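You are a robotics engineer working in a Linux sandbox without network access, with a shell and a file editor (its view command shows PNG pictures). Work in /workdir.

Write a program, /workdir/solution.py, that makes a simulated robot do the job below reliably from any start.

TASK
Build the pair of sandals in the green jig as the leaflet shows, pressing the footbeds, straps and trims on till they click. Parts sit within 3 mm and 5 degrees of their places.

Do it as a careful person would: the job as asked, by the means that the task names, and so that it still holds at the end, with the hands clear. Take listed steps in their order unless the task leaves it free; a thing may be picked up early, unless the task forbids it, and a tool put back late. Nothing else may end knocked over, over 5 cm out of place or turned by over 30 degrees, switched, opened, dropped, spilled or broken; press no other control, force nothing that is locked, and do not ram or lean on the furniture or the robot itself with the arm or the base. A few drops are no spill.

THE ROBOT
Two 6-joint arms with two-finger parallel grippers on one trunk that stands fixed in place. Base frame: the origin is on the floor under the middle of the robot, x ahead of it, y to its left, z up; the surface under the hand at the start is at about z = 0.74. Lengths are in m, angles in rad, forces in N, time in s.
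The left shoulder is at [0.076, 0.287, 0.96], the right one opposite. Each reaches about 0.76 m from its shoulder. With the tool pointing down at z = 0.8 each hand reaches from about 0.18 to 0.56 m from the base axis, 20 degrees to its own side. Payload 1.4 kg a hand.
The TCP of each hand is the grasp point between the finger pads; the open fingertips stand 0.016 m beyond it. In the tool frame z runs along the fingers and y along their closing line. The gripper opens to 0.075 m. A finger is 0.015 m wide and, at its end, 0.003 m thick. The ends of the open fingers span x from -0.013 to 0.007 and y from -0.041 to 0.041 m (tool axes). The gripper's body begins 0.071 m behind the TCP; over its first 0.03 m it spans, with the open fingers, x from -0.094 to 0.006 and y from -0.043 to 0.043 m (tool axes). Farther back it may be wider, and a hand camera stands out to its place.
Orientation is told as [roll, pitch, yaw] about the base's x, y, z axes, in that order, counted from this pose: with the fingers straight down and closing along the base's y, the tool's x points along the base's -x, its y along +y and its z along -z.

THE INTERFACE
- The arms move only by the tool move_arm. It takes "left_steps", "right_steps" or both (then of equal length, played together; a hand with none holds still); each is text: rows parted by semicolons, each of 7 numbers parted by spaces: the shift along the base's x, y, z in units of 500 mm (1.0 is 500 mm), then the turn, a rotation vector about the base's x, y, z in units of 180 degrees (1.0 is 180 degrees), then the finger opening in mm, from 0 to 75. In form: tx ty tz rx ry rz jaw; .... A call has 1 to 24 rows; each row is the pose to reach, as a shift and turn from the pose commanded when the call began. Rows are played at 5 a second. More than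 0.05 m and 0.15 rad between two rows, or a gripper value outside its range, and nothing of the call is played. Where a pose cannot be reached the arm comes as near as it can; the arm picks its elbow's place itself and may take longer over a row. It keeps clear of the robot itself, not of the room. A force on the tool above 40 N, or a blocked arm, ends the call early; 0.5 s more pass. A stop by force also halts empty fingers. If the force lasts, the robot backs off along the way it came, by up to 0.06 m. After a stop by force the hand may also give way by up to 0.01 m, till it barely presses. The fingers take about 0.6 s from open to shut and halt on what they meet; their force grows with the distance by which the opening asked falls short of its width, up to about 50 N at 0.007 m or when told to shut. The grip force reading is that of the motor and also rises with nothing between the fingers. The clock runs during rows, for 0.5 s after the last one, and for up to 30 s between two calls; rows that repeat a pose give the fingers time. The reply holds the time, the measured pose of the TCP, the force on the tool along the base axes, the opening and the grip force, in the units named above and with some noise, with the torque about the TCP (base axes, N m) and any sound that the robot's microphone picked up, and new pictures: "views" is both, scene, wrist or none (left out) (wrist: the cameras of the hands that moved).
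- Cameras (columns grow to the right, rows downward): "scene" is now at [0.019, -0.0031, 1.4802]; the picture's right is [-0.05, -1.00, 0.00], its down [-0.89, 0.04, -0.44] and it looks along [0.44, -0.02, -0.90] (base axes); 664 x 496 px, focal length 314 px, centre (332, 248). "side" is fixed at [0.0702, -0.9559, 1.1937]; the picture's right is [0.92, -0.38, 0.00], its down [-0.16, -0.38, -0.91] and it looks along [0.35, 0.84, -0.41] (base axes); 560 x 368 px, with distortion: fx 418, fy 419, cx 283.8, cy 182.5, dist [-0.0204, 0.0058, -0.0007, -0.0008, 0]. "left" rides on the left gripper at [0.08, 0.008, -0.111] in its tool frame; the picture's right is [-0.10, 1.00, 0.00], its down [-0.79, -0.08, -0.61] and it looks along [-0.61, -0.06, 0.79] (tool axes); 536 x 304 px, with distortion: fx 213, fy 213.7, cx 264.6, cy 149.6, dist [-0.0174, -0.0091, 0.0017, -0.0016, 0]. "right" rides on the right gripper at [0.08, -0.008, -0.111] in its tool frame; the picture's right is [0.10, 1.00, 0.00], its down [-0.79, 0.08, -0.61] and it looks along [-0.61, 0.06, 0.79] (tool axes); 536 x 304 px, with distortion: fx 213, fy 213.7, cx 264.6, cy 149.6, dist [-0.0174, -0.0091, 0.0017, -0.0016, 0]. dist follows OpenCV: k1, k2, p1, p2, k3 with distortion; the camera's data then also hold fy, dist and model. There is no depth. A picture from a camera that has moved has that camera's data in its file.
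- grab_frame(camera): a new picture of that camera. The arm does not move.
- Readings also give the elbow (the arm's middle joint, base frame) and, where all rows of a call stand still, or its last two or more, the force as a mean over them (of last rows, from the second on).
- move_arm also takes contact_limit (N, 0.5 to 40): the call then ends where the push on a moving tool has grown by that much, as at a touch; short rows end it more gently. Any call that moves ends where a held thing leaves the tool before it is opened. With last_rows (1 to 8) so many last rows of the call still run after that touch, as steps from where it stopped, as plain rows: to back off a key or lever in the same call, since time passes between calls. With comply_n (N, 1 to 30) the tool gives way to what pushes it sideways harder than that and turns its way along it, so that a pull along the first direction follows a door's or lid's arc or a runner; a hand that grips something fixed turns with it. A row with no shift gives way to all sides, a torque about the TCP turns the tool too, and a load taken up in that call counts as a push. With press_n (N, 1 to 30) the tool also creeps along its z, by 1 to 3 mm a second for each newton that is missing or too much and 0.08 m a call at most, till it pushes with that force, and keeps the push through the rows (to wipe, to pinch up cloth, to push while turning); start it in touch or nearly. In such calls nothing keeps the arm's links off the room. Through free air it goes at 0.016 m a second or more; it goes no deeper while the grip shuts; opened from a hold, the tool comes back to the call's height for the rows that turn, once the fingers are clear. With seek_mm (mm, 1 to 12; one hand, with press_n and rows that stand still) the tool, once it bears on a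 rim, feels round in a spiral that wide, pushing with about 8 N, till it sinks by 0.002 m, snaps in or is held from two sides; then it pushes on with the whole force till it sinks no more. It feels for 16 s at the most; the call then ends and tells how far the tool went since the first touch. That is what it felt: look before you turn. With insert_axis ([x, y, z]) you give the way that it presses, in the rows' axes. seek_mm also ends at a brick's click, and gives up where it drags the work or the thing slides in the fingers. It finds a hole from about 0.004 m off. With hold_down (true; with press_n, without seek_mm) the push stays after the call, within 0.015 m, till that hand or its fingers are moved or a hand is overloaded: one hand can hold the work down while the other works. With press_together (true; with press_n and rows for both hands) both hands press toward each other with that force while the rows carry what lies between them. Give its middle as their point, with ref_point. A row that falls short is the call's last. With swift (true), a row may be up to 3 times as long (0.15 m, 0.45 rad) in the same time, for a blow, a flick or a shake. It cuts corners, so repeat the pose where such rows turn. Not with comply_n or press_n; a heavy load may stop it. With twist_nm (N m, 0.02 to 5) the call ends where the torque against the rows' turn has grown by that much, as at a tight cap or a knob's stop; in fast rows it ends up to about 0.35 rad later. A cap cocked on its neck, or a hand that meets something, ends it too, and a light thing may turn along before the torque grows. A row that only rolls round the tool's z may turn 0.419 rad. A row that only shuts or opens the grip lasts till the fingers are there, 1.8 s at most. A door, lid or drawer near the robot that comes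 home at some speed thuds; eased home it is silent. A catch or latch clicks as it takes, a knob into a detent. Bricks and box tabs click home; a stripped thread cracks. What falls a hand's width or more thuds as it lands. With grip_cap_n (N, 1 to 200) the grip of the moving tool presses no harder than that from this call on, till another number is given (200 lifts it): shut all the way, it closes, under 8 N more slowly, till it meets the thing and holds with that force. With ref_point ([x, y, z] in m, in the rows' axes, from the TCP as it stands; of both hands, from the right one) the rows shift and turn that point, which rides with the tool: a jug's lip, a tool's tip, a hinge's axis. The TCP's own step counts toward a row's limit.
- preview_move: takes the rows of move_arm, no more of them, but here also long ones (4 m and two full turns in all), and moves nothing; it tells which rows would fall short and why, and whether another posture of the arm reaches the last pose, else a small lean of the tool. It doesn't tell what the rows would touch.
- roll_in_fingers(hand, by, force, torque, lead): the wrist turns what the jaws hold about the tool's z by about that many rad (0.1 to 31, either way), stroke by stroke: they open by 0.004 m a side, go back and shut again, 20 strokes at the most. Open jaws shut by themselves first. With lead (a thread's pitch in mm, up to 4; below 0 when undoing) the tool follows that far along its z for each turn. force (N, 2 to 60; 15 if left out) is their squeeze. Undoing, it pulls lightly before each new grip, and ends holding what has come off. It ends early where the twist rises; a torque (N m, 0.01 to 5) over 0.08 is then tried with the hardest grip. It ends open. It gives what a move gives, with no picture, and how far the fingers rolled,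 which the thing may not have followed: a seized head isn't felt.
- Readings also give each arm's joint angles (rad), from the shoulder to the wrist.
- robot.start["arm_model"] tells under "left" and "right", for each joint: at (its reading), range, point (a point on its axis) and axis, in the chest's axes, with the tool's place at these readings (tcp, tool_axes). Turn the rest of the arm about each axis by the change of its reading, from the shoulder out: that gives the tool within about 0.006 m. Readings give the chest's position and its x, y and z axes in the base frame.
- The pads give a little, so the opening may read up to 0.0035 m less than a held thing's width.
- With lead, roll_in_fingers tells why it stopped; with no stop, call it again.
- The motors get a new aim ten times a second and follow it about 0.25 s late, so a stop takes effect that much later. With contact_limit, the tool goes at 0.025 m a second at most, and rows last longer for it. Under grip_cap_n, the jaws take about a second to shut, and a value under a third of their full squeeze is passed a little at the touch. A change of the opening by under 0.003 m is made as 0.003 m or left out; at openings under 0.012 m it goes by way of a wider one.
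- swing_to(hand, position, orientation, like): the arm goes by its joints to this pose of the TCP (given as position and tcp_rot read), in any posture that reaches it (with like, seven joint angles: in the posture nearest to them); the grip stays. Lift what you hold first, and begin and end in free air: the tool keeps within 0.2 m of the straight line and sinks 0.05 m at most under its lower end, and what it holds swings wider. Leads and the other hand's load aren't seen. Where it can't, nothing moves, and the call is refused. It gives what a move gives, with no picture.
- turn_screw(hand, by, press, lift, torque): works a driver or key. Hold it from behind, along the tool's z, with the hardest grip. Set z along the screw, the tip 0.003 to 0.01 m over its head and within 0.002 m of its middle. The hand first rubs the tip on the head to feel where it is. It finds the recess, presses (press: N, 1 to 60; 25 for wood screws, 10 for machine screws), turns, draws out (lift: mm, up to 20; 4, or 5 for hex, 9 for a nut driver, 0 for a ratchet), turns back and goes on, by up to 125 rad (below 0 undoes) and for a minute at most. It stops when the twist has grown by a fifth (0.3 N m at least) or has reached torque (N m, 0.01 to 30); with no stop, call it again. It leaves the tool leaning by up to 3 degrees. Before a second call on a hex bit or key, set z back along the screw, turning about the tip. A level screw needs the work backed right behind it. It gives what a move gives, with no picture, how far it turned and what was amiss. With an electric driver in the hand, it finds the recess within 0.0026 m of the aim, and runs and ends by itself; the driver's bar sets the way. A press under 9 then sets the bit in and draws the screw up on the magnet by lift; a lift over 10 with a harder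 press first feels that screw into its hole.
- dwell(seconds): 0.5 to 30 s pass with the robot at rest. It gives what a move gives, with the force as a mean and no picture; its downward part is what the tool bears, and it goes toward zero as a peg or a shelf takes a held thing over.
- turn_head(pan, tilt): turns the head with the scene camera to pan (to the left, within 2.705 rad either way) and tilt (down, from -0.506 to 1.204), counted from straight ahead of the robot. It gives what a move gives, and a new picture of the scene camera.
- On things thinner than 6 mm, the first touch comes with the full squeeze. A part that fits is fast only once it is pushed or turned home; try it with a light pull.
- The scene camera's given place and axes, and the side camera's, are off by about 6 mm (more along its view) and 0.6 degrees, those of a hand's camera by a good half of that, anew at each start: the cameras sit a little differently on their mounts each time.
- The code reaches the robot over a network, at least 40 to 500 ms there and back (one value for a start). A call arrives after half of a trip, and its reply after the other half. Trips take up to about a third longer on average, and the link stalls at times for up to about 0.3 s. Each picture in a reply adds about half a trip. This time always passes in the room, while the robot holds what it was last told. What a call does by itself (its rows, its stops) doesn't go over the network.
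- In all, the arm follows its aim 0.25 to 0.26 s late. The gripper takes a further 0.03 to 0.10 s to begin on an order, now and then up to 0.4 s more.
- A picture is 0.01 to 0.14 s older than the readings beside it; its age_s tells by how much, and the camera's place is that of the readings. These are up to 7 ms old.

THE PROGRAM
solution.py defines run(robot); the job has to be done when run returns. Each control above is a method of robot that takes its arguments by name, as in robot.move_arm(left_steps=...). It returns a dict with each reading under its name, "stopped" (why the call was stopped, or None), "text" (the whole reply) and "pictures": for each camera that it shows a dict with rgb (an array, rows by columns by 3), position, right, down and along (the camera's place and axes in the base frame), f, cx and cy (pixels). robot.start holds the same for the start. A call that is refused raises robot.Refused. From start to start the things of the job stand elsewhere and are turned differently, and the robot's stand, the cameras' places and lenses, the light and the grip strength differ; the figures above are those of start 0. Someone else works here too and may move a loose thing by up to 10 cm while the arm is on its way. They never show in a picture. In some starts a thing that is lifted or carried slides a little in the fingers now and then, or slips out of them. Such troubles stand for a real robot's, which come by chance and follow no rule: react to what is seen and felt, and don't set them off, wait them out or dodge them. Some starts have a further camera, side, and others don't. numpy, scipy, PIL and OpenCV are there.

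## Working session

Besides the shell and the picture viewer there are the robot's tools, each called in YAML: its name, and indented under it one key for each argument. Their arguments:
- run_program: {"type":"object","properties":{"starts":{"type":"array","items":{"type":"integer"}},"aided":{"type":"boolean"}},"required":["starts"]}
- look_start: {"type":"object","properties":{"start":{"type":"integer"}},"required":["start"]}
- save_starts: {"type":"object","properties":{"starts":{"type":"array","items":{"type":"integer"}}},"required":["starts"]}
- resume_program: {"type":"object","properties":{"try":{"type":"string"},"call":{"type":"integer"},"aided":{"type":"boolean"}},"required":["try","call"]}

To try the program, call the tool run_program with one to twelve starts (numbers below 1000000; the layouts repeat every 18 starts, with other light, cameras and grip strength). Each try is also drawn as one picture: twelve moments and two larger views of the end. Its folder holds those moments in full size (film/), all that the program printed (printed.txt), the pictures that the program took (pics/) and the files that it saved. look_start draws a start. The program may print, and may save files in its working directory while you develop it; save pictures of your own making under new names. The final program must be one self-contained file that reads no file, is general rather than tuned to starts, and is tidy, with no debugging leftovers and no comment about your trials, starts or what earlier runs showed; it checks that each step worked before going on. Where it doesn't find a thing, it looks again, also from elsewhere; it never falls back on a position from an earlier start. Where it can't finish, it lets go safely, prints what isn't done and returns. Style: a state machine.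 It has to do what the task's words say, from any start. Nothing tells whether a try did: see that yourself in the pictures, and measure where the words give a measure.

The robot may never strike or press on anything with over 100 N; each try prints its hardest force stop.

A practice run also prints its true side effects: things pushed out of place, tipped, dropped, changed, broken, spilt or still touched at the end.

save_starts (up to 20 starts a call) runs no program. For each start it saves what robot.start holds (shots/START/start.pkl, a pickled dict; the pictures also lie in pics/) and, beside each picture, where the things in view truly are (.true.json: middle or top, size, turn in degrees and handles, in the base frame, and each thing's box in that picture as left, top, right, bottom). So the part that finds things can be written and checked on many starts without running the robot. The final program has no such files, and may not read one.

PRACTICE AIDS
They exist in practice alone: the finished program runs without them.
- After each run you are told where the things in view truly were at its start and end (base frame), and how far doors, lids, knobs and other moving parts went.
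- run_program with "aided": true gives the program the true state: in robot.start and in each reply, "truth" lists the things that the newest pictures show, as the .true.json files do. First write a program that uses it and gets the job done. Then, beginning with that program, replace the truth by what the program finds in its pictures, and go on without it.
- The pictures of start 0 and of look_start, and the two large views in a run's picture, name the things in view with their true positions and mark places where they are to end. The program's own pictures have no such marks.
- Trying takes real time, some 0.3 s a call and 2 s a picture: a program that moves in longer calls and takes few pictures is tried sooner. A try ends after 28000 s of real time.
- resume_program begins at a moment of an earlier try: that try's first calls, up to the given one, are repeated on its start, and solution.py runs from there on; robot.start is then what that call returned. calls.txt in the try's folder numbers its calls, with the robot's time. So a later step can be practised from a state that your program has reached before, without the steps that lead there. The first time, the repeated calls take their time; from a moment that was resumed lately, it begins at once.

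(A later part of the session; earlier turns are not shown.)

```bash
cd /workdir; wc -l src/*.py; cat src/k_states.py
```

```text
    92 src/a_geometry.py
    71 src/b_kinematics.py
   113 src/c_mesh.py
   156 src/d_parts.py
   279 src/e_vision.py
   211 src/f_finder.py
   305 src/g_arm.py
   195 src/h_space.py
   145 src/h_stray.py
   325 src/i_plan.py
   284 src/j_world.py
   527 src/k_states.py
  2703 total


# ---------------------------------------------------------------- the job

ENTRIES = {"outsole": 5, "cork": 26, "footbed": 6} | dict.fromkeys(STRAPS, TAB) | dict.fromkeys(TRIMS, POST)
SNAPPING = KINDS[2:]
LEANING, PUSHES = 6, (11, 16, 22, 28, 34)


class Assembly:
    """The state machine. Each state is a method that acts, checks, and returns the next state."""

    PATIENCE = 12

    def __init__(self, robot):
        self.rig = Rig(robot)
        self.pilot, self.arms = Pilot(self.rig), self.rig.arms
        self.place = self.spots = self.unseen = None
        self.arm = self.part = self.side = self.pick = self.step = None
        self.early, self.taboos, self.aim = False, [], np.zeros(2)
        self.setbacks = self.looks = self.pushes = self.snaps = 0

    def run(self):
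        state = self.survey
        while state:
            try:
                state = state()
            except (Trouble, self.rig.robot.Refused) as trouble:
                print(f"Setback: {trouble}")
                self.setbacks += 1
                state = None if state == self.finish else self.finish if self.setbacks > self.PATIENCE else self.recover
        self.report()

    @property
    def hold(self):
        return self.pilot.hold

    @property
    def goal(self):
        return self.place.place_of(self.part.kind, self.side)

    @property
    def snapped(self):
        return self.rig.snaps > self.snaps

    def space(self, without, finished=False):
        """The room for the hands as it is, or as it will be once the straps stand on the sandals."""
        return Space(self.arms, self.place.terrain(without, (*SOLE_HEIGHTS, *STRAPS) if finished else None), self.taboos)

    def planner(self, grasps=None):
        part = self.part
        held = [self.hold.grasp._replace(tool=invert(self.hold.relative), cost=np.inf)] if self.hold else []
        space = self.space([part], self.early and part.kind in TRIMS)
        rescues = space.rescues(part) if part.stray and not self.hold else []
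        return Planner(space, self.place.bench, part, self.goal, grasps or grasps_of(*part.identity) + rescues + held)

    def travel(self, arm, tool):
        """Moves one hand far; the other one makes room unless it holds the part."""
        self.pilot.terrain = self.place.terrain()
        if not (self.hold and self.hold.arm is not arm):
            self.pilot.park(self.arms[-arm.side])
        self.pilot.travel(arm, tool)

    def venture(self, arm, tool, height=HOVER):
        """Travels to above a pose; should the step fail there, the next plan prefers another pose."""
        self.taboos.append((arm.side, tool))
        self.travel(arm, hovering(tool, height))

    # -- getting to know the bench

    def survey(self):
        for arm in self.arms.values():
            arm.find_fingers(self.rig.look(arm))
            self.pilot.park(arm)
        for pan, tilt in ((0.0, 1.0), (0.1, 0.9), (-0.1, 1.1)):
            picture = Picture(self.rig.call("turn_head", pan=pan, tilt=tilt)["pictures"]["scene"])
            jig = find_jig(picture)
            if jig is not None:
                self.place = Workplace(self.arms, picture, jig)
                self.place.observe(picture, tiles(picture))
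                return self.calibrate
        raise Trouble("the jig is not to be seen")

    def calibrate(self):
        """Each hand looks at the jig from the postures that tell the most about its arm's errors."""
        calibration = self.place.calibration
        for arm in self.arms.values():
            for view in range(10):
                done = sum(sighting[0] is arm for sighting in calibration.sightings)
                if done == 6:
                    break
                self.pilot.terrain = self.place.terrain()
                marks = apply(self.place.jig, level(circle(0.11, corners=16), 0))
                tools, shown = self.pilot.outlooks(arm, marks, 0.02 if done else 0.045)
                best = np.argsort(-shown.sum(1))[:40 if done else 1]
                self.travel(arm, max(tools[best], key=lambda tool: calibration.gain(arm, arm.rough_joints(tool))))
                self.place.locate(arm, self.rig.look(arm))
            else:
                raise Trouble(f"the {arm.name} camera does not find the jig")
        self.place.loose = []
        self.place.map_bench(self.overview())
        self.widen_search()
        return self.search

    def overview(self):
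        """Parks the arms, and looks over the whole bench with the head."""
        for arm in self.arms.values():
            self.pilot.park(arm)
        picture = Picture(self.rig.robot.grab_frame(camera="scene")["pictures"]["scene"])
        doubt = reframe(invert(self.place.jig) @ picture.pose) @ spread((5, 5, 8), 0.5)
        found = hunt(picture, self.place.work(), self.place.jig, doubt, 0.6, tries=10)
        if found.support > 0.4:
            picture.pose = self.place.jig @ invert(found.pose) @ picture.pose
        self.place.observe(picture, tiles(picture))
        self.place.rummage(picture)
        return picture

    def widen_search(self):
        """Weighs each spot of the bench by how likely an unseen part lies there."""
        self.spots = Terrain.grid()[64:320:8, 100:620:8].reshape(-1, 3)
        x, y = apply(invert(self.place.jig), self.spots)[:, :2].T
        self.unseen = np.where((abs(y) < 0.62) & (x > -0.27) & (x < 0.3), np.where(x < -0.03, 1, 0.2), 0)
        self.unseen[(abs(x) < 0.13) & (abs(y) < 0.12)] = 0
        self.unseen *= np.where(abs(y) < 0.45, 1, 0.3)
        for point in self.place.lost.values():
            self.unseen += 300 * np.exp(-(norm((self.spots - point)[:, :2]) / 0.11) ** 2)
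        self.looks = 0

    def search(self):
        """Looks with the hands' cameras where nothing has been seen closely, till all parts are known."""
        if not self.place.missing() or self.looks >= 12:
            return self.choose
        self.looks += 1
        if self.place.lost and self.looks == 3:
            self.overview()
            return self.search
        self.pilot.terrain = self.place.terrain()
        options = []
        for arm in self.arms.values():
            tools, shown = self.pilot.outlooks(arm, self.spots, 0.03)
            gains = shown @ self.unseen * (1 if arm.side in self.pilot.parked else 1.5)
            options.append((gains.max(), arm, tools[gains.argmax()], shown[gains.argmax()]))
        _, arm, tool, shown = max(options, key=lambda option: option[0])
        arm.jaw = WIDEST
        self.travel(arm, tool)
        picture = self.rig.scan(arm)
        self.place.observe(picture, tiles(picture), self.place.missing())
        self.place.rummage(picture)
        self.unseen[shown] *= np.where(self.unseen[shown] > 2, 0.3, 0.1)
        return self.search

    # -- fetching a part

    def choose(self):
        """Takes the next step of the leaflet, with the part and the sandal that are easiest."""
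        kinds = [kind for kind in KINDS if any(kind not in built for built in self.place.built.values())]
        if not kinds:
            return self.finish
        for self.part, self.side, self.early, way in self.options(kinds[0]):
            self.pick = way(self.planner())
            if self.pick:
                self.arm = self.pick.arm
                return self.approach
        for part in self.place.loose:
            if part.stray:
                self.lose(part)
        self.place.lost = dict.fromkeys(self.place.missing(), self.place.jig[:3, 3]) | self.place.lost
        self.overview()
        self.widen_search()
        self.setbacks += 1
        raise Trouble(f"no {kinds[0]} is found within reach")

    def options(self, kind):
        """What may be done next, the most pressing first: part, sandal, whether it is too early, and the way to plan."""
        due = [(part, side) for part in self.place.loose if part.kind == kind or {part.kind, kind} <= set(TRIMS)
               for side in self.place.sides_for(part)]
        due.sort(key=lambda option: (not option[0].stray, KINDS.index(option[0].kind), option[0] is not self.part,
                                     option[1] != getattr(self.arm, "side", 1)))
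        others = [part for part in self.place.loose if all(part is not option[0] for option in due)]
        later = self.space(self.place.loose, finished=True)
        yield from self.clearings(part for part in others if self.place.on_jig(part.centre) or part.kind in TRIMS
                                  and not np.isfinite(later.takings(part.pose, grasps_of(*part.identity))).any())
        for stray in sorted({part.stray for part, _ in due}, reverse=True):
            chosen = [(part, side) for part, side in due if part.stray == stray]
            yield from ((part, side, False, Planner.best_pick) for part, side in chosen)
            yield from ((part, side, False, Planner.best_drag) for part, side in chosen
                        if stray or kind in ("cork", "footbed", *TRIMS))
            self.setbacks += 1
            yield from self.clearings(other for other in self.place.loose if any(other.crowds(part) for part, _ in chosen))

    def clearings(self, parts):
        """Options that only move parts to a better spot: out of the way, or from where the straps would shut them in."""
        for part in parts:
            yield part, self.place.sides_for(part)[0], True, lambda plan: plan.early_pick(self.space([plan.part]))

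    def approach(self):
        """Hovers over the part, and makes sure that it lies there as thought."""
        arm, expected, grasp = self.arm, self.part, self.pick.grasp
        arm.jaw = grasp.opening
        self.venture(arm, expected.pose @ grasp.tool)
        picture = self.rig.scan(arm)
        self.place.observe(picture, expected.centre[None, :2])
        found = [part for part in self.place.loose if part.identity == expected.identity and part.overlaps(expected)]
        if not found:
            self.lose(expected)
            self.place.observe(picture, tiles(picture), [expected.identity])
            raise Trouble(f"the {expected.kind} is not where it was seen")
        self.part = found[0]
        change = misfit(expected.kind, expected.pose, self.part.pose)
        if norm(change[:3]) > 0.008 or norm(change[3:]) > 6 * DEG:
            self.taboos.pop()
            return self.choose
        self.part.pose = expected.pose @ from_vector(change)
        small = self.part.kind in TRIMS and not self.part.stray
        return self.drag if any(self.pick.slide) else self.take_trim if small else self.take

    def lose(self, part, placement=None):
        """Notes that a part is no longer known, and where it was last."""
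        self.place.forget(part)
        self.place.lost[part.identity] = apply(part.pose if placement is None else placement, part.shape.middle)
        self.pilot.hold = None
        self.widen_search()

    def drag(self):
        """Draws a part nearer, or off what it leans on, with the fingertips on its top."""
        arm, tool = self.arm, self.part.pose @ self.pick.grasp.tool
        self.rig.steer(arm, hovering(tool, 6 * MM), 3 * MM, 3 * MM)
        self.rig.stroke(arm, tool, np.linspace(np.zeros(3), self.pick.slide, 20), LEANING)
        way = offset(tool, arm.tool)
        self.rig.glide(arm, hovering(arm.tool), 0.015)
        self.part.pose = shift(*way[:2]) @ self.part.pose
        if self.part.stray:
            self.lose(self.part)
        self.setbacks += 1
        return self.search

    def take(self):
        arm, part, grasp = self.arm, self.part, self.pick.grasp
        self.rig.steer(arm, hovering(part.pose @ grasp.tool, 0.018), across=2 * MM, upright=4 * MM)
        lying = self.find_lying(part.pose, (2, 2, 1), (0.5, 0.5, 2))
        self.rig.lower(arm, lying @ grasp.tool, 0.006)
        self.seize(lying)
        return self.lift

    def take_trim(self):
        """A trim's distance from the camera is best known while it still lies on the bench."""
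        arm, part, grasp = self.arm, self.part, self.pick.grasp
        self.rig.steer(arm, hovering(part.pose @ grasp.tool, 0.014), across=2 * MM, upright=4 * MM)
        lying = self.find_lying(part.pose, (3, 3, 0.1), (0.1, 0.1, 3))
        self.rig.lower(arm, lying @ grasp.tool, 0.004)
        self.seize(lying)
        squared = part.kind == "buckle" and not grasp.fitting_cost
        yaw = heading(arm.tool @ invert(grasp.tool) if squared else lying)
        lying = self.find_lying(shift(*self.hold.pose[:2, 3], TABLE) @ turn(z=yaw), (1.5, 1.5, 0.1), (0.1, 0.1, 0.5 if squared else 2))
        self.hold.taken = self.hold.relative = invert(arm.tool) @ lying
        return self.lift

    def find_lying(self, placement, shifts, turns):
        """The part's pose, as the hand sees it from close by."""
        found = fit([self.rig.look(self.arm)], [(self.part.shape, SAME)], placement, upright_spread(placement, shifts, turns),
                    self.arm.fingers + self.place.around(self.part), shaded=True)
        return found.pose if found.support > CLEAR[self.part.kind] else placement

    def seize(self, placement):
        """Grips the part where it lies; it is left there if the fingers do not stand as they should."""
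        self.close(self.arm, self.pick.grasp, placement)
        if not self.hold.firm:
            self.let_go(self.arm, self.pick.grasp.opening)
            self.lose(self.part, placement)
            raise Trouble(f"the {self.arm.name} hand has missed the {self.part.kind}")

    def close(self, arm, grasp, placement):
        """Shuts the fingers on the part, gently at first, as they draw it to their middle; once more if they stick."""
        relative = invert(arm.tool) @ placement
        self.place.forget(self.part)
        self.pilot.hold = Hold(arm, self.part, grasp, shift(y=-(relative @ grasp.tool)[1, 3]) @ relative)
        for stages in (((grasp.width + 4 * MM, 10), (0, 10), (0, 200)), ((grasp.loosened, 200), (0, 200))):
            for opening, force in stages:
                try:
                    self.rig.grip(arm, opening, force)
                except Trouble:
                    self.rig.take_stock(arm)
            if self.hold.firm:
                break

    def lift(self):
        """Lifts the part; one that lies partly under the robot's stand is drawn out on the way."""
        hold = self.hold
        half, full = hovering(hold.arm.tool, HOVER / 2), hovering(hold.arm.tool)
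        x, y, _ = apply(half @ hold.relative, hold.shape.points).T
        out = shift(max(STAND[1, 0] + 0.015 - x[abs(y) < STAND[1, 1] + 0.015].min(initial=1), 0))
        self.rig.glide(hold.arm, [half, out @ half, out @ full], 0.015)
        return self.inspect

    def inspect(self):
        """Finds how the part sits in the fingers, and plans the way on from there."""
        hold = self.hold
        if not hold.firm or not hold.find(self.rig.look(hold.arm)):
            self.put_aside()
            raise Trouble(f"the {hold.kind} is not held as it should be")
        self.step = self.planner().next_step(hold.arm.side, self.early or hold.spent)
        if self.step is None:
            self.put_aside()
            raise Trouble(f"there is no way to go on with the {hold.kind}")
        self.pushes, self.snaps = 0, self.rig.snaps
        return {"fit": self.bring, "rest": self.rest, "pass": self.hand_over}[self.step.action]

    def put_aside(self):
        """Sets whatever is between the fingers down on a bare spot, and lets go."""
        arm, hold = self.hold.arm, self.hold
        tool = self.planner().last_resort(arm, hold.pose) if arm.opening > 0.6 * MM else None
        if tool is not None:
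            self.travel(arm, hovering(tool))
            self.rig.glide(arm, tool, 0.01, free=False)
        self.lose(self.part, hold.pose)
        self.let_go(arm, hold.grasp.opening)

    def let_go(self, arm, opening):
        self.rig.grip(arm, opening)
        self.pilot.hold = None
        self.rig.glide(arm, hovering(arm.tool), 0.01)

    # -- changing the grasp

    def rest(self):
        hold, spot = self.hold, self.step.pose
        self.venture(hold.arm, spot @ invert(hold.relative))
        hold.find(self.rig.look(hold.arm))
        self.rig.glide(hold.arm, hovering(spot @ invert(hold.relative), 0.01))
        self.rig.glide(hold.arm, shift(z=-3 * MM) @ spot @ invert(hold.relative), 0.005, free=False)
        self.let_go(hold.arm, hold.grasp.opening)
        self.part = Part(self.part.kind, self.part.side, spot, self.part.score, 2 * MM)
        self.place.loose.append(self.part)
        return self.choose

    def hand_over(self):
        hold, grasp = self.hold, self.step.grasp
        giver, taker = hold.arm, self.arms[-hold.arm.side]
        self.venture(giver, self.step.pose @ invert(hold.relative), 0)
        hold.find(self.rig.look(giver))
        taker.jaw = grasp.opening
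        self.venture(taker, hold.pose @ grasp.tool @ shift(z=-HOVER), 0)
        offered = [(hold.shape, SAME), *fingers(invert(hold.relative), giver.opening)]
        seen = hunt(self.rig.look(taker), offered, hold.pose, spread(4, 2), 0.6, taker.fingers, 10)
        if seen.support < 0.3:
            raise Trouble(f"the {taker.name} hand does not see the {self.part.kind} in the other one")
        self.rig.steer(taker, seen.pose @ grasp.tool @ shift(z=-0.025), 2 * MM, 3 * MM)
        seen = fit([self.rig.look(taker)], offered, seen.pose, spread(1.5, 1), taker.fingers, shaded=True)
        self.rig.steer(taker, seen.pose @ grasp.tool, 1.5 * MM, 1.5 * MM, pace=0.008)
        self.close(taker, grasp, seen.pose)
        self.arm = taker
        if not self.hold.firm:
            self.pilot.hold = hold
            self.rig.grip(taker, grasp.opening)
            self.rig.glide(taker, taker.tool @ shift(z=-HOVER), 0.01)
            raise Trouble(f"the {taker.name} hand has missed the {self.part.kind}")
        self.rig.grip(giver, hold.grasp.opening)
        self.rig.glide(giver, giver.tool @ shift(z=-HOVER), 0.012)
        self.pilot.park(giver)
        return self.inspect

    # -- building it in

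    @property
    def target(self):
        """The part's place, turned as the plan has it."""
        return min(self.goal @ symmetries(self.part.kind), key=lambda place: abs(place - self.step.pose)[:3, :3].sum())

    def over(self, height):
        """The tool's pose that holds the part this many mm over the point aimed at."""
        return self.target @ shift(*self.aim, height * MM) @ invert(self.hold.relative)

    def measure(self):
        """Finds hand, sandal and held part in one picture; returns how the part stands to its place."""
        hold = self.hold
        picture = self.rig.look(hold.arm)
        self.place.locate(hold.arm, picture, [(hold.shape, hold.relative)])
        if self.place.built[self.side]:
            self.place.find_sandal(picture, self.side, [hold.body, *hold.arm.fingers])
        hold.find(picture, self.place.work(self.place.jig))
        return invert(self.target) @ hold.pose

    def bring(self):
        arm, entry = self.hold.arm, ENTRIES[self.part.kind]
        self.aim = self.hold.best_aim()
        self.venture(arm, self.over(0), (entry + 35) * MM)
        self.rig.steer(arm, self.over(entry + 14), 3 * MM, 4 * MM)
        self.measure()
        return self.align

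    def align(self):
        hold, entry = self.hold, ENTRIES[self.part.kind]
        self.rig.steer(hold.arm, self.over(entry + 7), 1.5 * MM, 2.5 * MM)
        self.measure()
        if hold.spent or not hold.firm:
            self.rig.glide(hold.arm, self.over(entry + 35))
            raise Trouble(f"the {hold.kind} does not go into its place in this grasp")
        self.rig.steer(hold.arm, self.over(entry + 3), 0.8 * MM, 2 * MM)
        return self.insert

    def insert(self):
        """Lets the part straight down; where it stands on a rim, a light push may still slip it in."""
        hold, entry = self.hold, ENTRIES[self.part.kind]
        self.rig.glide(hold.arm, self.over(min(entry - 6, 0.6 * entry)), 0.002, free=False)
        if (invert(self.target) @ hold.pose)[2, 3] > (entry - 4) * MM:
            self.rig.bear_down(hold.arm, self.over(0), 4)
        if not self.entered():
            return self.withdraw
        if hold.kind in SNAPPING:
            return self.press
        self.rig.glide(hold.arm, self.over(-4), 0.004, free=False)
        return self.release

    def entered(self):
        """Whether the held part has gone in, with all of its underside."""
        if self.snapped:
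            return True
        standing, points = self.measure(), self.hold.shape.points
        highest = apply(standing, points[points[:, 2] < 0.5 * MM])[:, 2].max()
        entry = ENTRIES[self.part.kind]
        return norm(standing[:2, 3]) < 5 * MM and highest < max(0.75 * entry, entry - 4) * MM

    def withdraw(self):
        hold = self.hold
        hold.missed(invert(self.target) @ hold.arm.tool)
        self.rig.glide(hold.arm, self.over(ENTRIES[hold.kind] + 10), 0.005, free=False)
        self.aim = hold.best_aim()
        return self.align

    def push_home(self, arm, tool):
        """Pushes in short strokes, harder each time, till the part snaps in, the hand slips or the arm can do no more."""
        try:
            self.rig.bear_down(arm, tool, LEANING)
            start = arm.tool
            for force in PUSHES:
                if not self.snapped and norm(offset(start, arm.tool)[:3]) < 6 * MM:
                    self.rig.bear_down(arm, tool, force, LEANING)
            self.rig.bear_down(arm, tool, 1)
        except Trouble:
            self.rig.take_stock(arm)

    def press(self):
        self.push_home(self.hold.arm, self.over(0))
        return self.release if self.snapped or self.part.kind not in TRIMS and self.entered() else self.withdraw

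    def release(self):
        hold = self.hold
        self.part = Part(*self.part.identity, hold.pose, 1, 1 * MM, stray=True)
        self.place.loose.append(self.part)
        self.let_go(hold.arm, hold.grasp.loosened)
        return self.verify

    def find_in_place(self):
        """Finds the part that has been let go on its sandal; returns whether it did."""
        arm, part = self.arm, self.part
        picture = self.rig.look(arm)
        self.place.locate(arm, picture, [(part.shape, invert(arm.tool) @ self.goal)])
        found = hunt(picture, [(part.shape, SAME)], self.goal, spread(2, 2), 0.7,
                     arm.fingers + self.place.work(self.place.jig), 8, shaded=True)
        part.pose = found.pose
        return found.support > CLEAR[part.kind]

    def verify(self):
        """Looks whether the part sits in its place; one that has not snapped in is pushed again."""
        part, seen = self.part, self.find_in_place()
        miss = misfit(part.kind, self.goal, part.pose)
        beside = norm(miss[:2]) > (5 if part.kind == "cork" else 2.5) * MM
        if not self.snapped and (not seen or beside or miss[2] > 4 * MM or norm(miss[3:5]) > 4 * DEG):
            if not seen:
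                self.lose(part, self.goal)
            raise Trouble(f"the {part.kind} does not sit in its place")
        if part.kind in SNAPPING and not self.snapped:
            return self.push
        if part.kind == "outsole":
            self.place.outsoles[self.side] = self.place.outsoles[self.side] @ from_vector(miss * (1, 1, 0, 0, 0, 1))
        self.place.forget(part)
        self.place.built[self.side].append(part.kind)
        self.place.lost = {identity: point for identity, point in self.place.lost.items() if identity in self.place.missing()}
        self.setbacks, self.taboos = 0, []
        return self.search

    def push(self):
        """Pushes a part home with the fingertips, in the posture in which an arm is strongest."""
        pick = self.planner(touches_of(*self.part.identity)).best_push()
        self.pushes += 1
        if not pick or self.pushes > 2:
            raise Trouble(f"the {self.part.kind} has not snapped in")
        self.arm = arm = pick.arm
        arm.jaw = pick.grasp.opening
        self.venture(arm, self.goal @ pick.grasp.tool)
        self.rig.steer(arm, shift(z=0.018) @ self.goal @ pick.grasp.tool, 2 * MM, 3 * MM)
        tool = (self.part.pose if self.find_in_place() else self.goal) @ pick.grasp.tool
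        self.rig.steer(arm, shift(z=5 * MM) @ tool, 0.8 * MM, 2.5 * MM)
        self.rig.glide(arm, shift(z=-5 * MM) @ tool, 0.003, free=False)
        self.push_home(arm, tool)
        self.let_go(arm, arm.jaw)
        return self.verify

    # -- trouble, and the end

    def recover(self):
        for arm in self.arms.values():
            if arm.adrift:
                self.rig.take_stock(arm)
                self.rig.glide(arm, shift(z=0.03) @ arm.tool, 0.01, free=False)
        if self.place is None:
            return self.survey
        if self.unseen is None:
            return self.calibrate
        return self.inspect if self.hold else self.search

    def finish(self):
        if self.hold:
            self.put_aside()
        if self.place:
            self.pilot.terrain = self.place.terrain()
        for arm in self.arms.values():
            self.pilot.park(arm)

    def report(self):
        left = [f"{NAMES[side]} {kind}" for kind in KINDS for side in SIDES
                if not self.place or kind not in self.place.built[side]]
        print("Not built in: " + ", ".join(left) if left else "Both sandals are built.")


def run(robot):
    Assembly(robot).run()
```

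```bash
cd /workdir; cat src/j_world.py
```

```text
# ---------------------------------------------------------------- what is known of the bench

STOCK = {(kind, side): 1 for kind in SOLE_HEIGHTS for side in SIDES} | {(kind, 1): 2 for kind in (*STRAPS, *TRIMS)}
# The share of a part's edges that a picture must bear out: to trust a pose, and to tell the part from bare bench.
CLEAR = dict.fromkeys(KINDS, 0.5) | dict.fromkeys(TRIMS, 0.35)
PRESENT = dict.fromkeys(SOLE_HEIGHTS, 0.43) | dict.fromkeys(STRAPS, 0.5) | dict.fromkeys(TRIMS, 0.58)


class Hold:
    """A part in a hand, with its pose in the tool's frame as it was taken and as it was last seen."""

    def __init__(self, arm, part, grasp, relative):
        self.arm, self.kind, self.shape, self.grasp = arm, part.kind, part.shape, grasp
        self.taken = self.relative = relative
        self.slid, self.misses = part.stray, []

    @property
    def pose(self):
        return self.arm.tool @ self.relative

    @property
    def body(self):
        return self.shape, self.pose

    @property
    def sight(self):
        """The direction from the part to the hand's camera, in the part's frame."""
        way = (invert(self.taken) @ self.arm.mount)[:3, 3]
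        return way / norm(way)

    @property
    def firm(self):
        width = self.grasp.width
        return max(width - 8 * MM, 0.6 * MM) < self.arm.opening < min(width + 6 * MM, 2.2 * width)

    @property
    def spent(self):
        """Whether the part had better be set down and taken anew."""
        return len(self.misses) >= 6 or self.slid and self.kind in TRIMS

    def best_aim(self):
        """Where the part most likely goes in, given where it has not; its distance from the camera is least sure."""
        points = np.moveaxis(np.mgrid[-24:25, -24:25], 0, -1) * 0.25 * MM
        doubt = (0.8 ** 2 * np.eye(2) + 1.6 ** 2 * np.outer(self.sight[:2], self.sight[:2])) * MM ** 2
        chance = np.exp(-(points @ np.linalg.inv(doubt) * points).sum(-1) / 2)
        for tool in self.misses:
            chance *= 1 - 0.85 * np.exp(-(norm(points - (tool @ self.relative)[:2, 3]) / (1.3 * MM)) ** 4)
        return points.reshape(-1, 2)[ndimage.gaussian_filter(chance, 3).argmax()]

    def missed(self, tool):
        """Notes the tool's pose, told from the part's place; a trim that stands on its post shows its distance."""
        self.misses.append(tool)
        too_high = (tool @ self.relative)[2, 3] - POST * MM
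        if self.kind in TRIMS and abs(too_high) < 3 * MM:
            step = np.clip(too_high / self.sight[2] / (0.5 + len(self.misses)), -3 * MM, 3 * MM)
            self.taken = self.relative = self.relative @ shift(*-step * self.sight)

    def find(self, picture, others=()):
        """Finds the part between the fingers; a trim is too small to show its tilt, and tells its distance only slowly."""
        bodies, others, frame = [(self.shape, SAME)], self.arm.fingers + list(others), self.arm.tool @ self.taken
        doubt = wide = reframe(invert(self.taken)) @ spread((2, 0.7, 2), (1.5, 4, 2))
        if self.kind in TRIMS:
            doubt = spread(1.5, 0.3)
            doubt[:3] -= (0.85 if self.misses else 0.1) * np.outer(self.sight, self.sight) @ doubt[:3]
        found = fit([picture], bodies, frame, doubt, others, shaded=True)
        if found.support < (0.55 if self.kind in TRIMS else 0.65):
            other = hunt(picture, bodies, frame, 3 * wide, 0.7, others, 12, shaded=True)
            if other.support > found.support + 0.15:
                found, self.taken, self.slid = other, invert(self.arm.tool) @ other.pose, True
        if found.support > CLEAR[self.kind]:
            self.relative = invert(self.arm.tool) @ found.pose
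            self.taken = self.relative if self.kind in TRIMS else self.taken
        return found.support > CLEAR[self.kind]


class Workplace:
    """The jig, the parts that lie loose, where lost ones were last, and those that are built in."""

    def __init__(self, arms, picture, jig):
        self.calibration = Calibration(list(arms.values()), jig)
        self.loose, self.lost, self.built = [], {}, {side: [] for side in SIDES}
        self.outsoles = {side: shift(y=side * SANDAL_SPACING * MM) for side in SIDES}
        self.map_bench(picture)

    def map_bench(self, picture):
        self.bench = Bench(picture)
        self.bench.explain(JIG, self.jig)

    @property
    def jig(self):
        return self.calibration.jig

    def place_of(self, kind, side):
        return self.jig @ self.outsoles[side] @ seat(kind)

    def sandal(self, side, kinds=None):
        """The parts of a sandal, in the frame of its outsole."""
        return [(shape_of(kind, side), seat(kind)) for kind in kinds or self.built[side]]

    def work(self, frame=SAME, kinds=None, sides=SIDES):
        """The jig with what is built on it."""
        return [(JIG, frame)] + [(shape, frame @ self.outsoles[side] @ placement)
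                                 for side in sides for shape, placement in self.sandal(side, kinds)]

    def terrain(self, without=(), kinds=None):
        loose = [part.body for part in self.loose if part not in without]
        return Terrain(self.bench.ground, self.work(self.jig, kinds) + loose)

    def on_jig(self, points, margin=0.0):
        return (abs(apply(invert(self.jig), points)[..., :2]) < np.add((0.135, 0.125), margin)).all(-1).any()

    def around(self, part):
        """All that is known to stand on the bench, but for one part."""
        return self.work(self.jig) + [other.body for other in self.loose if other is not part]

    def forget(self, part):
        self.loose = [other for other in self.loose if other is not part]

    def due(self, kind, side):
        """How many such parts are still to be built in."""
        return sum(kind not in self.built[one] for one in ([side] if kind in SOLE_HEIGHTS else SIDES))

    def sides_for(self, part):
        """The sandals that a part may go to; of two like parts, the one more to the left goes to the left."""
        sides = [side for side in ([part.side] if part.kind in SOLE_HEIGHTS else SIDES) if part.kind not in self.built[side]]
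        twins = [other for other in self.loose if other.identity == part.identity and other is not part]
        return [1 if part.centre[1] > twins[0].centre[1] else -1] if twins and len(sides) == 2 else sides

    def missing(self):
        return [identity for identity in STOCK
                if sum(part.identity == identity for part in self.loose) < self.due(*identity)]

    def review_stray(self, picture, part):
        backdrop = Backdrop(picture, self.around(part), self.bench)
        if backdrop.shown(part) < 0.45:
            return part
        again = backdrop.examine(part)
        if again and again.support > 0.75:
            return again
        found = filter(None, [again, backdrop.find(part.identity, flatten(backdrop.eye, part.centre), 0.04)])
        return max(found, key=lambda part: part.score, default=part if backdrop.novelty(part) > 0.5 else None)

    def review(self, picture, part):
        """A known part as a picture shows it: found again, gone (None), or unchanged where it can't tell."""
        eye, stray = picture.pose[:3, 3], part.stray or self.on_jig(part.points, -12 * MM)
        nearer = [other.body for other in self.loose if norm(other.centre - eye) < norm(part.centre - eye)]
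        view = picture if stray else picture.without(nearer + self.work(self.jig)[1:])
        shown = view.shows(part.points).mean()
        if shown < 0.4 or view.grain(part.centre) > max(1.1 * part.grain, 1.3 * MM):
            return part
        if stray:
            return self.review_stray(picture, part)
        again = examine(view, part, 5)
        if again.score > -0.06 or again.support > 0.7:
            return again
        edges = fit([view], [(part.shape, SAME)], part.pose, upright_spread(part.pose, (4, 4, 0.1), (0.1, 0.1, 4)),
                    count=200, shaded=True)
        if edges.support > PRESENT[part.kind] and again.grain < 1.3 * MM:
            return Part(*part.identity, edges.pose, 0, again.grain)
        return part if again.score > -0.15 or again.support > 0.55 or shown < 0.6 else None

    def observe(self, picture, centres, wanted=None):
        """Checks the known loose parts, and looks for others around these points."""
        before, due = self.loose, [identity for identity in STOCK if self.due(*identity)]
        known = list(filter(None, [self.review(picture, part) for part in before]))
        found = [part for part in find_parts(picture, wanted or due, centres) if not self.on_jig(part.centre)]
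        strays = [part for part in known if part.stray and not any(map(part.agrees, found))]
        found = [part for part in found if not any(map(part.overlaps, strays))]
        unsure = [part for part in known if part.stray or part in before
                  and any(part.identity == new.identity and part.overlaps(new) and new.grain < 1.3 * part.grain for new in found)]
        merged = strays + distinct([part for part in found + known if part not in unsure])
        self.loose = [part for identity in due
                      for part in [part for part in merged if part.identity == identity][:self.due(*identity)]]
        for part in self.loose:
            self.bench.explain(*part.body)

    def rummage(self, picture):
        """Looks for lost parts, on whatever and in whatever way they may have come to lie."""
        for identity in self.missing():
            if identity in self.lost:
                self.loose += filter(None, [Backdrop(picture, self.around(None), self.bench).find(identity, self.lost[identity])])

    def locate(self, arm, picture, others=()):
        """Sets a hand's pose right by how its camera sees the jig; returns whether it did."""
        calibration, arm.local = self.calibration, SAME
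        picture.pose = arm.tool @ arm.mount
        before = arm.fingers + [(shape, arm.tool @ relative) for shape, relative in others]
        if sum(sighting[0] is arm for sighting in calibration.sightings) < 2:
            found = hunt(picture, self.work(), self.jig, calibration.doubt(arm) * 1.5, 0.7, before)
        else:
            found = fit([picture], self.work(), self.jig, calibration.doubt(arm) * 3, before, count=700)
        if found.support < 0.5 or found.length < 100:
            return False
        seen = invert(arm.tool) @ found.pose
        calibration.add(arm, picture, found)
        arm.local = self.jig @ invert(seen) @ invert(arm.tool)
        picture.pose = arm.tool @ arm.mount
        return True

    def find_sandal(self, picture, side, others):
        """Follows the little play that a sandal has between the jig's pins."""
        found = fit([picture], self.sandal(side), self.jig @ self.outsoles[side], spread((1.2, 0.6, 0.01), (0.01, 0.01, 0.4)),
                    self.work(self.jig, sides=[-side]) + others, count=500)
        if found.support > 0.5:
            self.outsoles[side] = invert(self.jig) @ found.pose


class Pilot:
    """Takes the hands through free space."""

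    def __init__(self, rig):
        self.rig, self.terrain, self.hold = rig, Terrain(Terrain.BARE, []), None
        self.random = np.random.default_rng(0)
        self.parked = set()

    def shortfall(self, arm, postures):
        """By how much each posture lacks a wide berth."""
        balls, lacks = arm.balls(postures), [0.015 - berth(arm.side, postures, arm.jaw or arm.opening)]
        other = self.rig.arms[-arm.side]
        near = other.balls(other.joints)
        if self.hold:
            load = carry(self.hold.relative, skin(self.hold.shape, 20 * MM))
            if self.hold.arm is arm:
                load = carry(arm.base @ chain(arm.side, postures + arm.errors[0])[0], load)
                balls = np.concatenate([balls, load], -2)
                lacks.append(0.015 - stand_gap(load, 0.06))
            else:
                near = np.vstack([near, carry(other.tool, load)])
        if other.side in self.parked:
            near = near[:10]
        return np.maximum(np.max([*lacks, 0.025 - gaps(balls, near), -self.terrain.clearance(balls, 0.014, 0.025)], 0), 0)

    def best_path(self, arm, paths):
        paths = np.array(paths)
        paths[:, 1:-1] = np.clip(paths[:, 1:-1], np.maximum(LOWEST + 0.05, (-9, -9, STRAIGHT_ELBOW + 0.45, -9, -9, -9)),
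                                 HIGHEST - 0.05)
        costs = []
        for path in paths:
            lengths = norm(np.diff(path, axis=0) * (1, 1, 1, 0.5, 0.5, 0.3))
            postures = np.vstack([np.linspace(a, b, int(length / 0.04) + 2) for a, b, length in zip(path, path[1:], lengths)])
            lack = self.shortfall(arm, postures)
            costs.append((lengths.sum() + 100 * lack.max() + 10 * lack.sum(), lack.max() - max(lack[0], lack[-1])))
        best = np.argmin(np.array(costs)[:, 0])
        return paths[best], costs[best][1]

    def travel(self, arm, tool):
        arm.local = SAME
        ends, goal = np.array([arm.tool, tool]), arm.joints_for(tool)
        paths = []
        for rise, least in itertools.product((0, 0.03, 0.07, 0.12, 0.18), (0, 0.25)):
            raised = ends.copy()
            raised[:, 0, 3] = np.where(abs(ends[:, 1, 3]) < STAND[1, 1], np.maximum(ends[:, 0, 3], least), ends[:, 0, 3])
            raised[:, 2, 3] = np.maximum(ends[:, 2, 3], ends[:, 2, 3].min() + rise)
            first, last = map(arm.joints_for, raised)
            paths.append(np.array([arm.joints, first, (first + last) / 2, last, goal]))
        path, lack = self.best_path(arm, paths)
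        for width in (0.4, 0.25, 0.15):
            if lack > 2 * MM:
                detours = self.random.normal(size=(40, 5, 6)) * width * np.array([0, 0.25, 1, 0.25, 0])[:, None]
                path, lack = self.best_path(arm, [path, *paths, *(path + detours)])
        self.parked.discard(arm.side)
        self.rig.sweep(arm, [arm.aim_for(posture) for posture in path[1:]])
        self.rig.arrive(arm)

    def park(self, arm):
        if arm.side not in self.parked:
            self.travel(arm, PARKED[arm.side])
            self.parked.add(arm.side)

    def outlooks(self, arm, points, spare, count=1500):
        """Free poses of a hand over the bench, and which of the points its camera has close in view from each."""
        low, high = (-1.2, 0.18, 0.86, -1.8, -0.45, -0.35), (1.2, 0.5, 1.05, 1.8, 0.8, 0.35)
        tools = np.array([shift(*LINKS[0, :2] * (1, arm.side)) @ turn(z=azimuth) @ shift(radius, 0, height) @ turn(z=yaw)
                          @ turn(roll, -tilt) @ DOWNWARD
                          for azimuth, radius, height, yaw, tilt, roll in self.random.uniform(low, high, (count, 6))])
        tools = tools[Space(self.rig.arms, self.terrain).cost(arm, tools, WIDEST, spare=spare) < 2.5]
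        view, shown = copy.copy(arm.view), []
        for tool in tools:
            view.pose = tool @ arm.mount
            eye = view.pose[:3, 3]
            shown.append(view.shows(points, 12) & (norm(points - eye) < 0.36) & ~behind_stand(eye, points - (0.015, 0, 0)))
        return tools, np.array(shown).reshape(len(tools), len(points))
```

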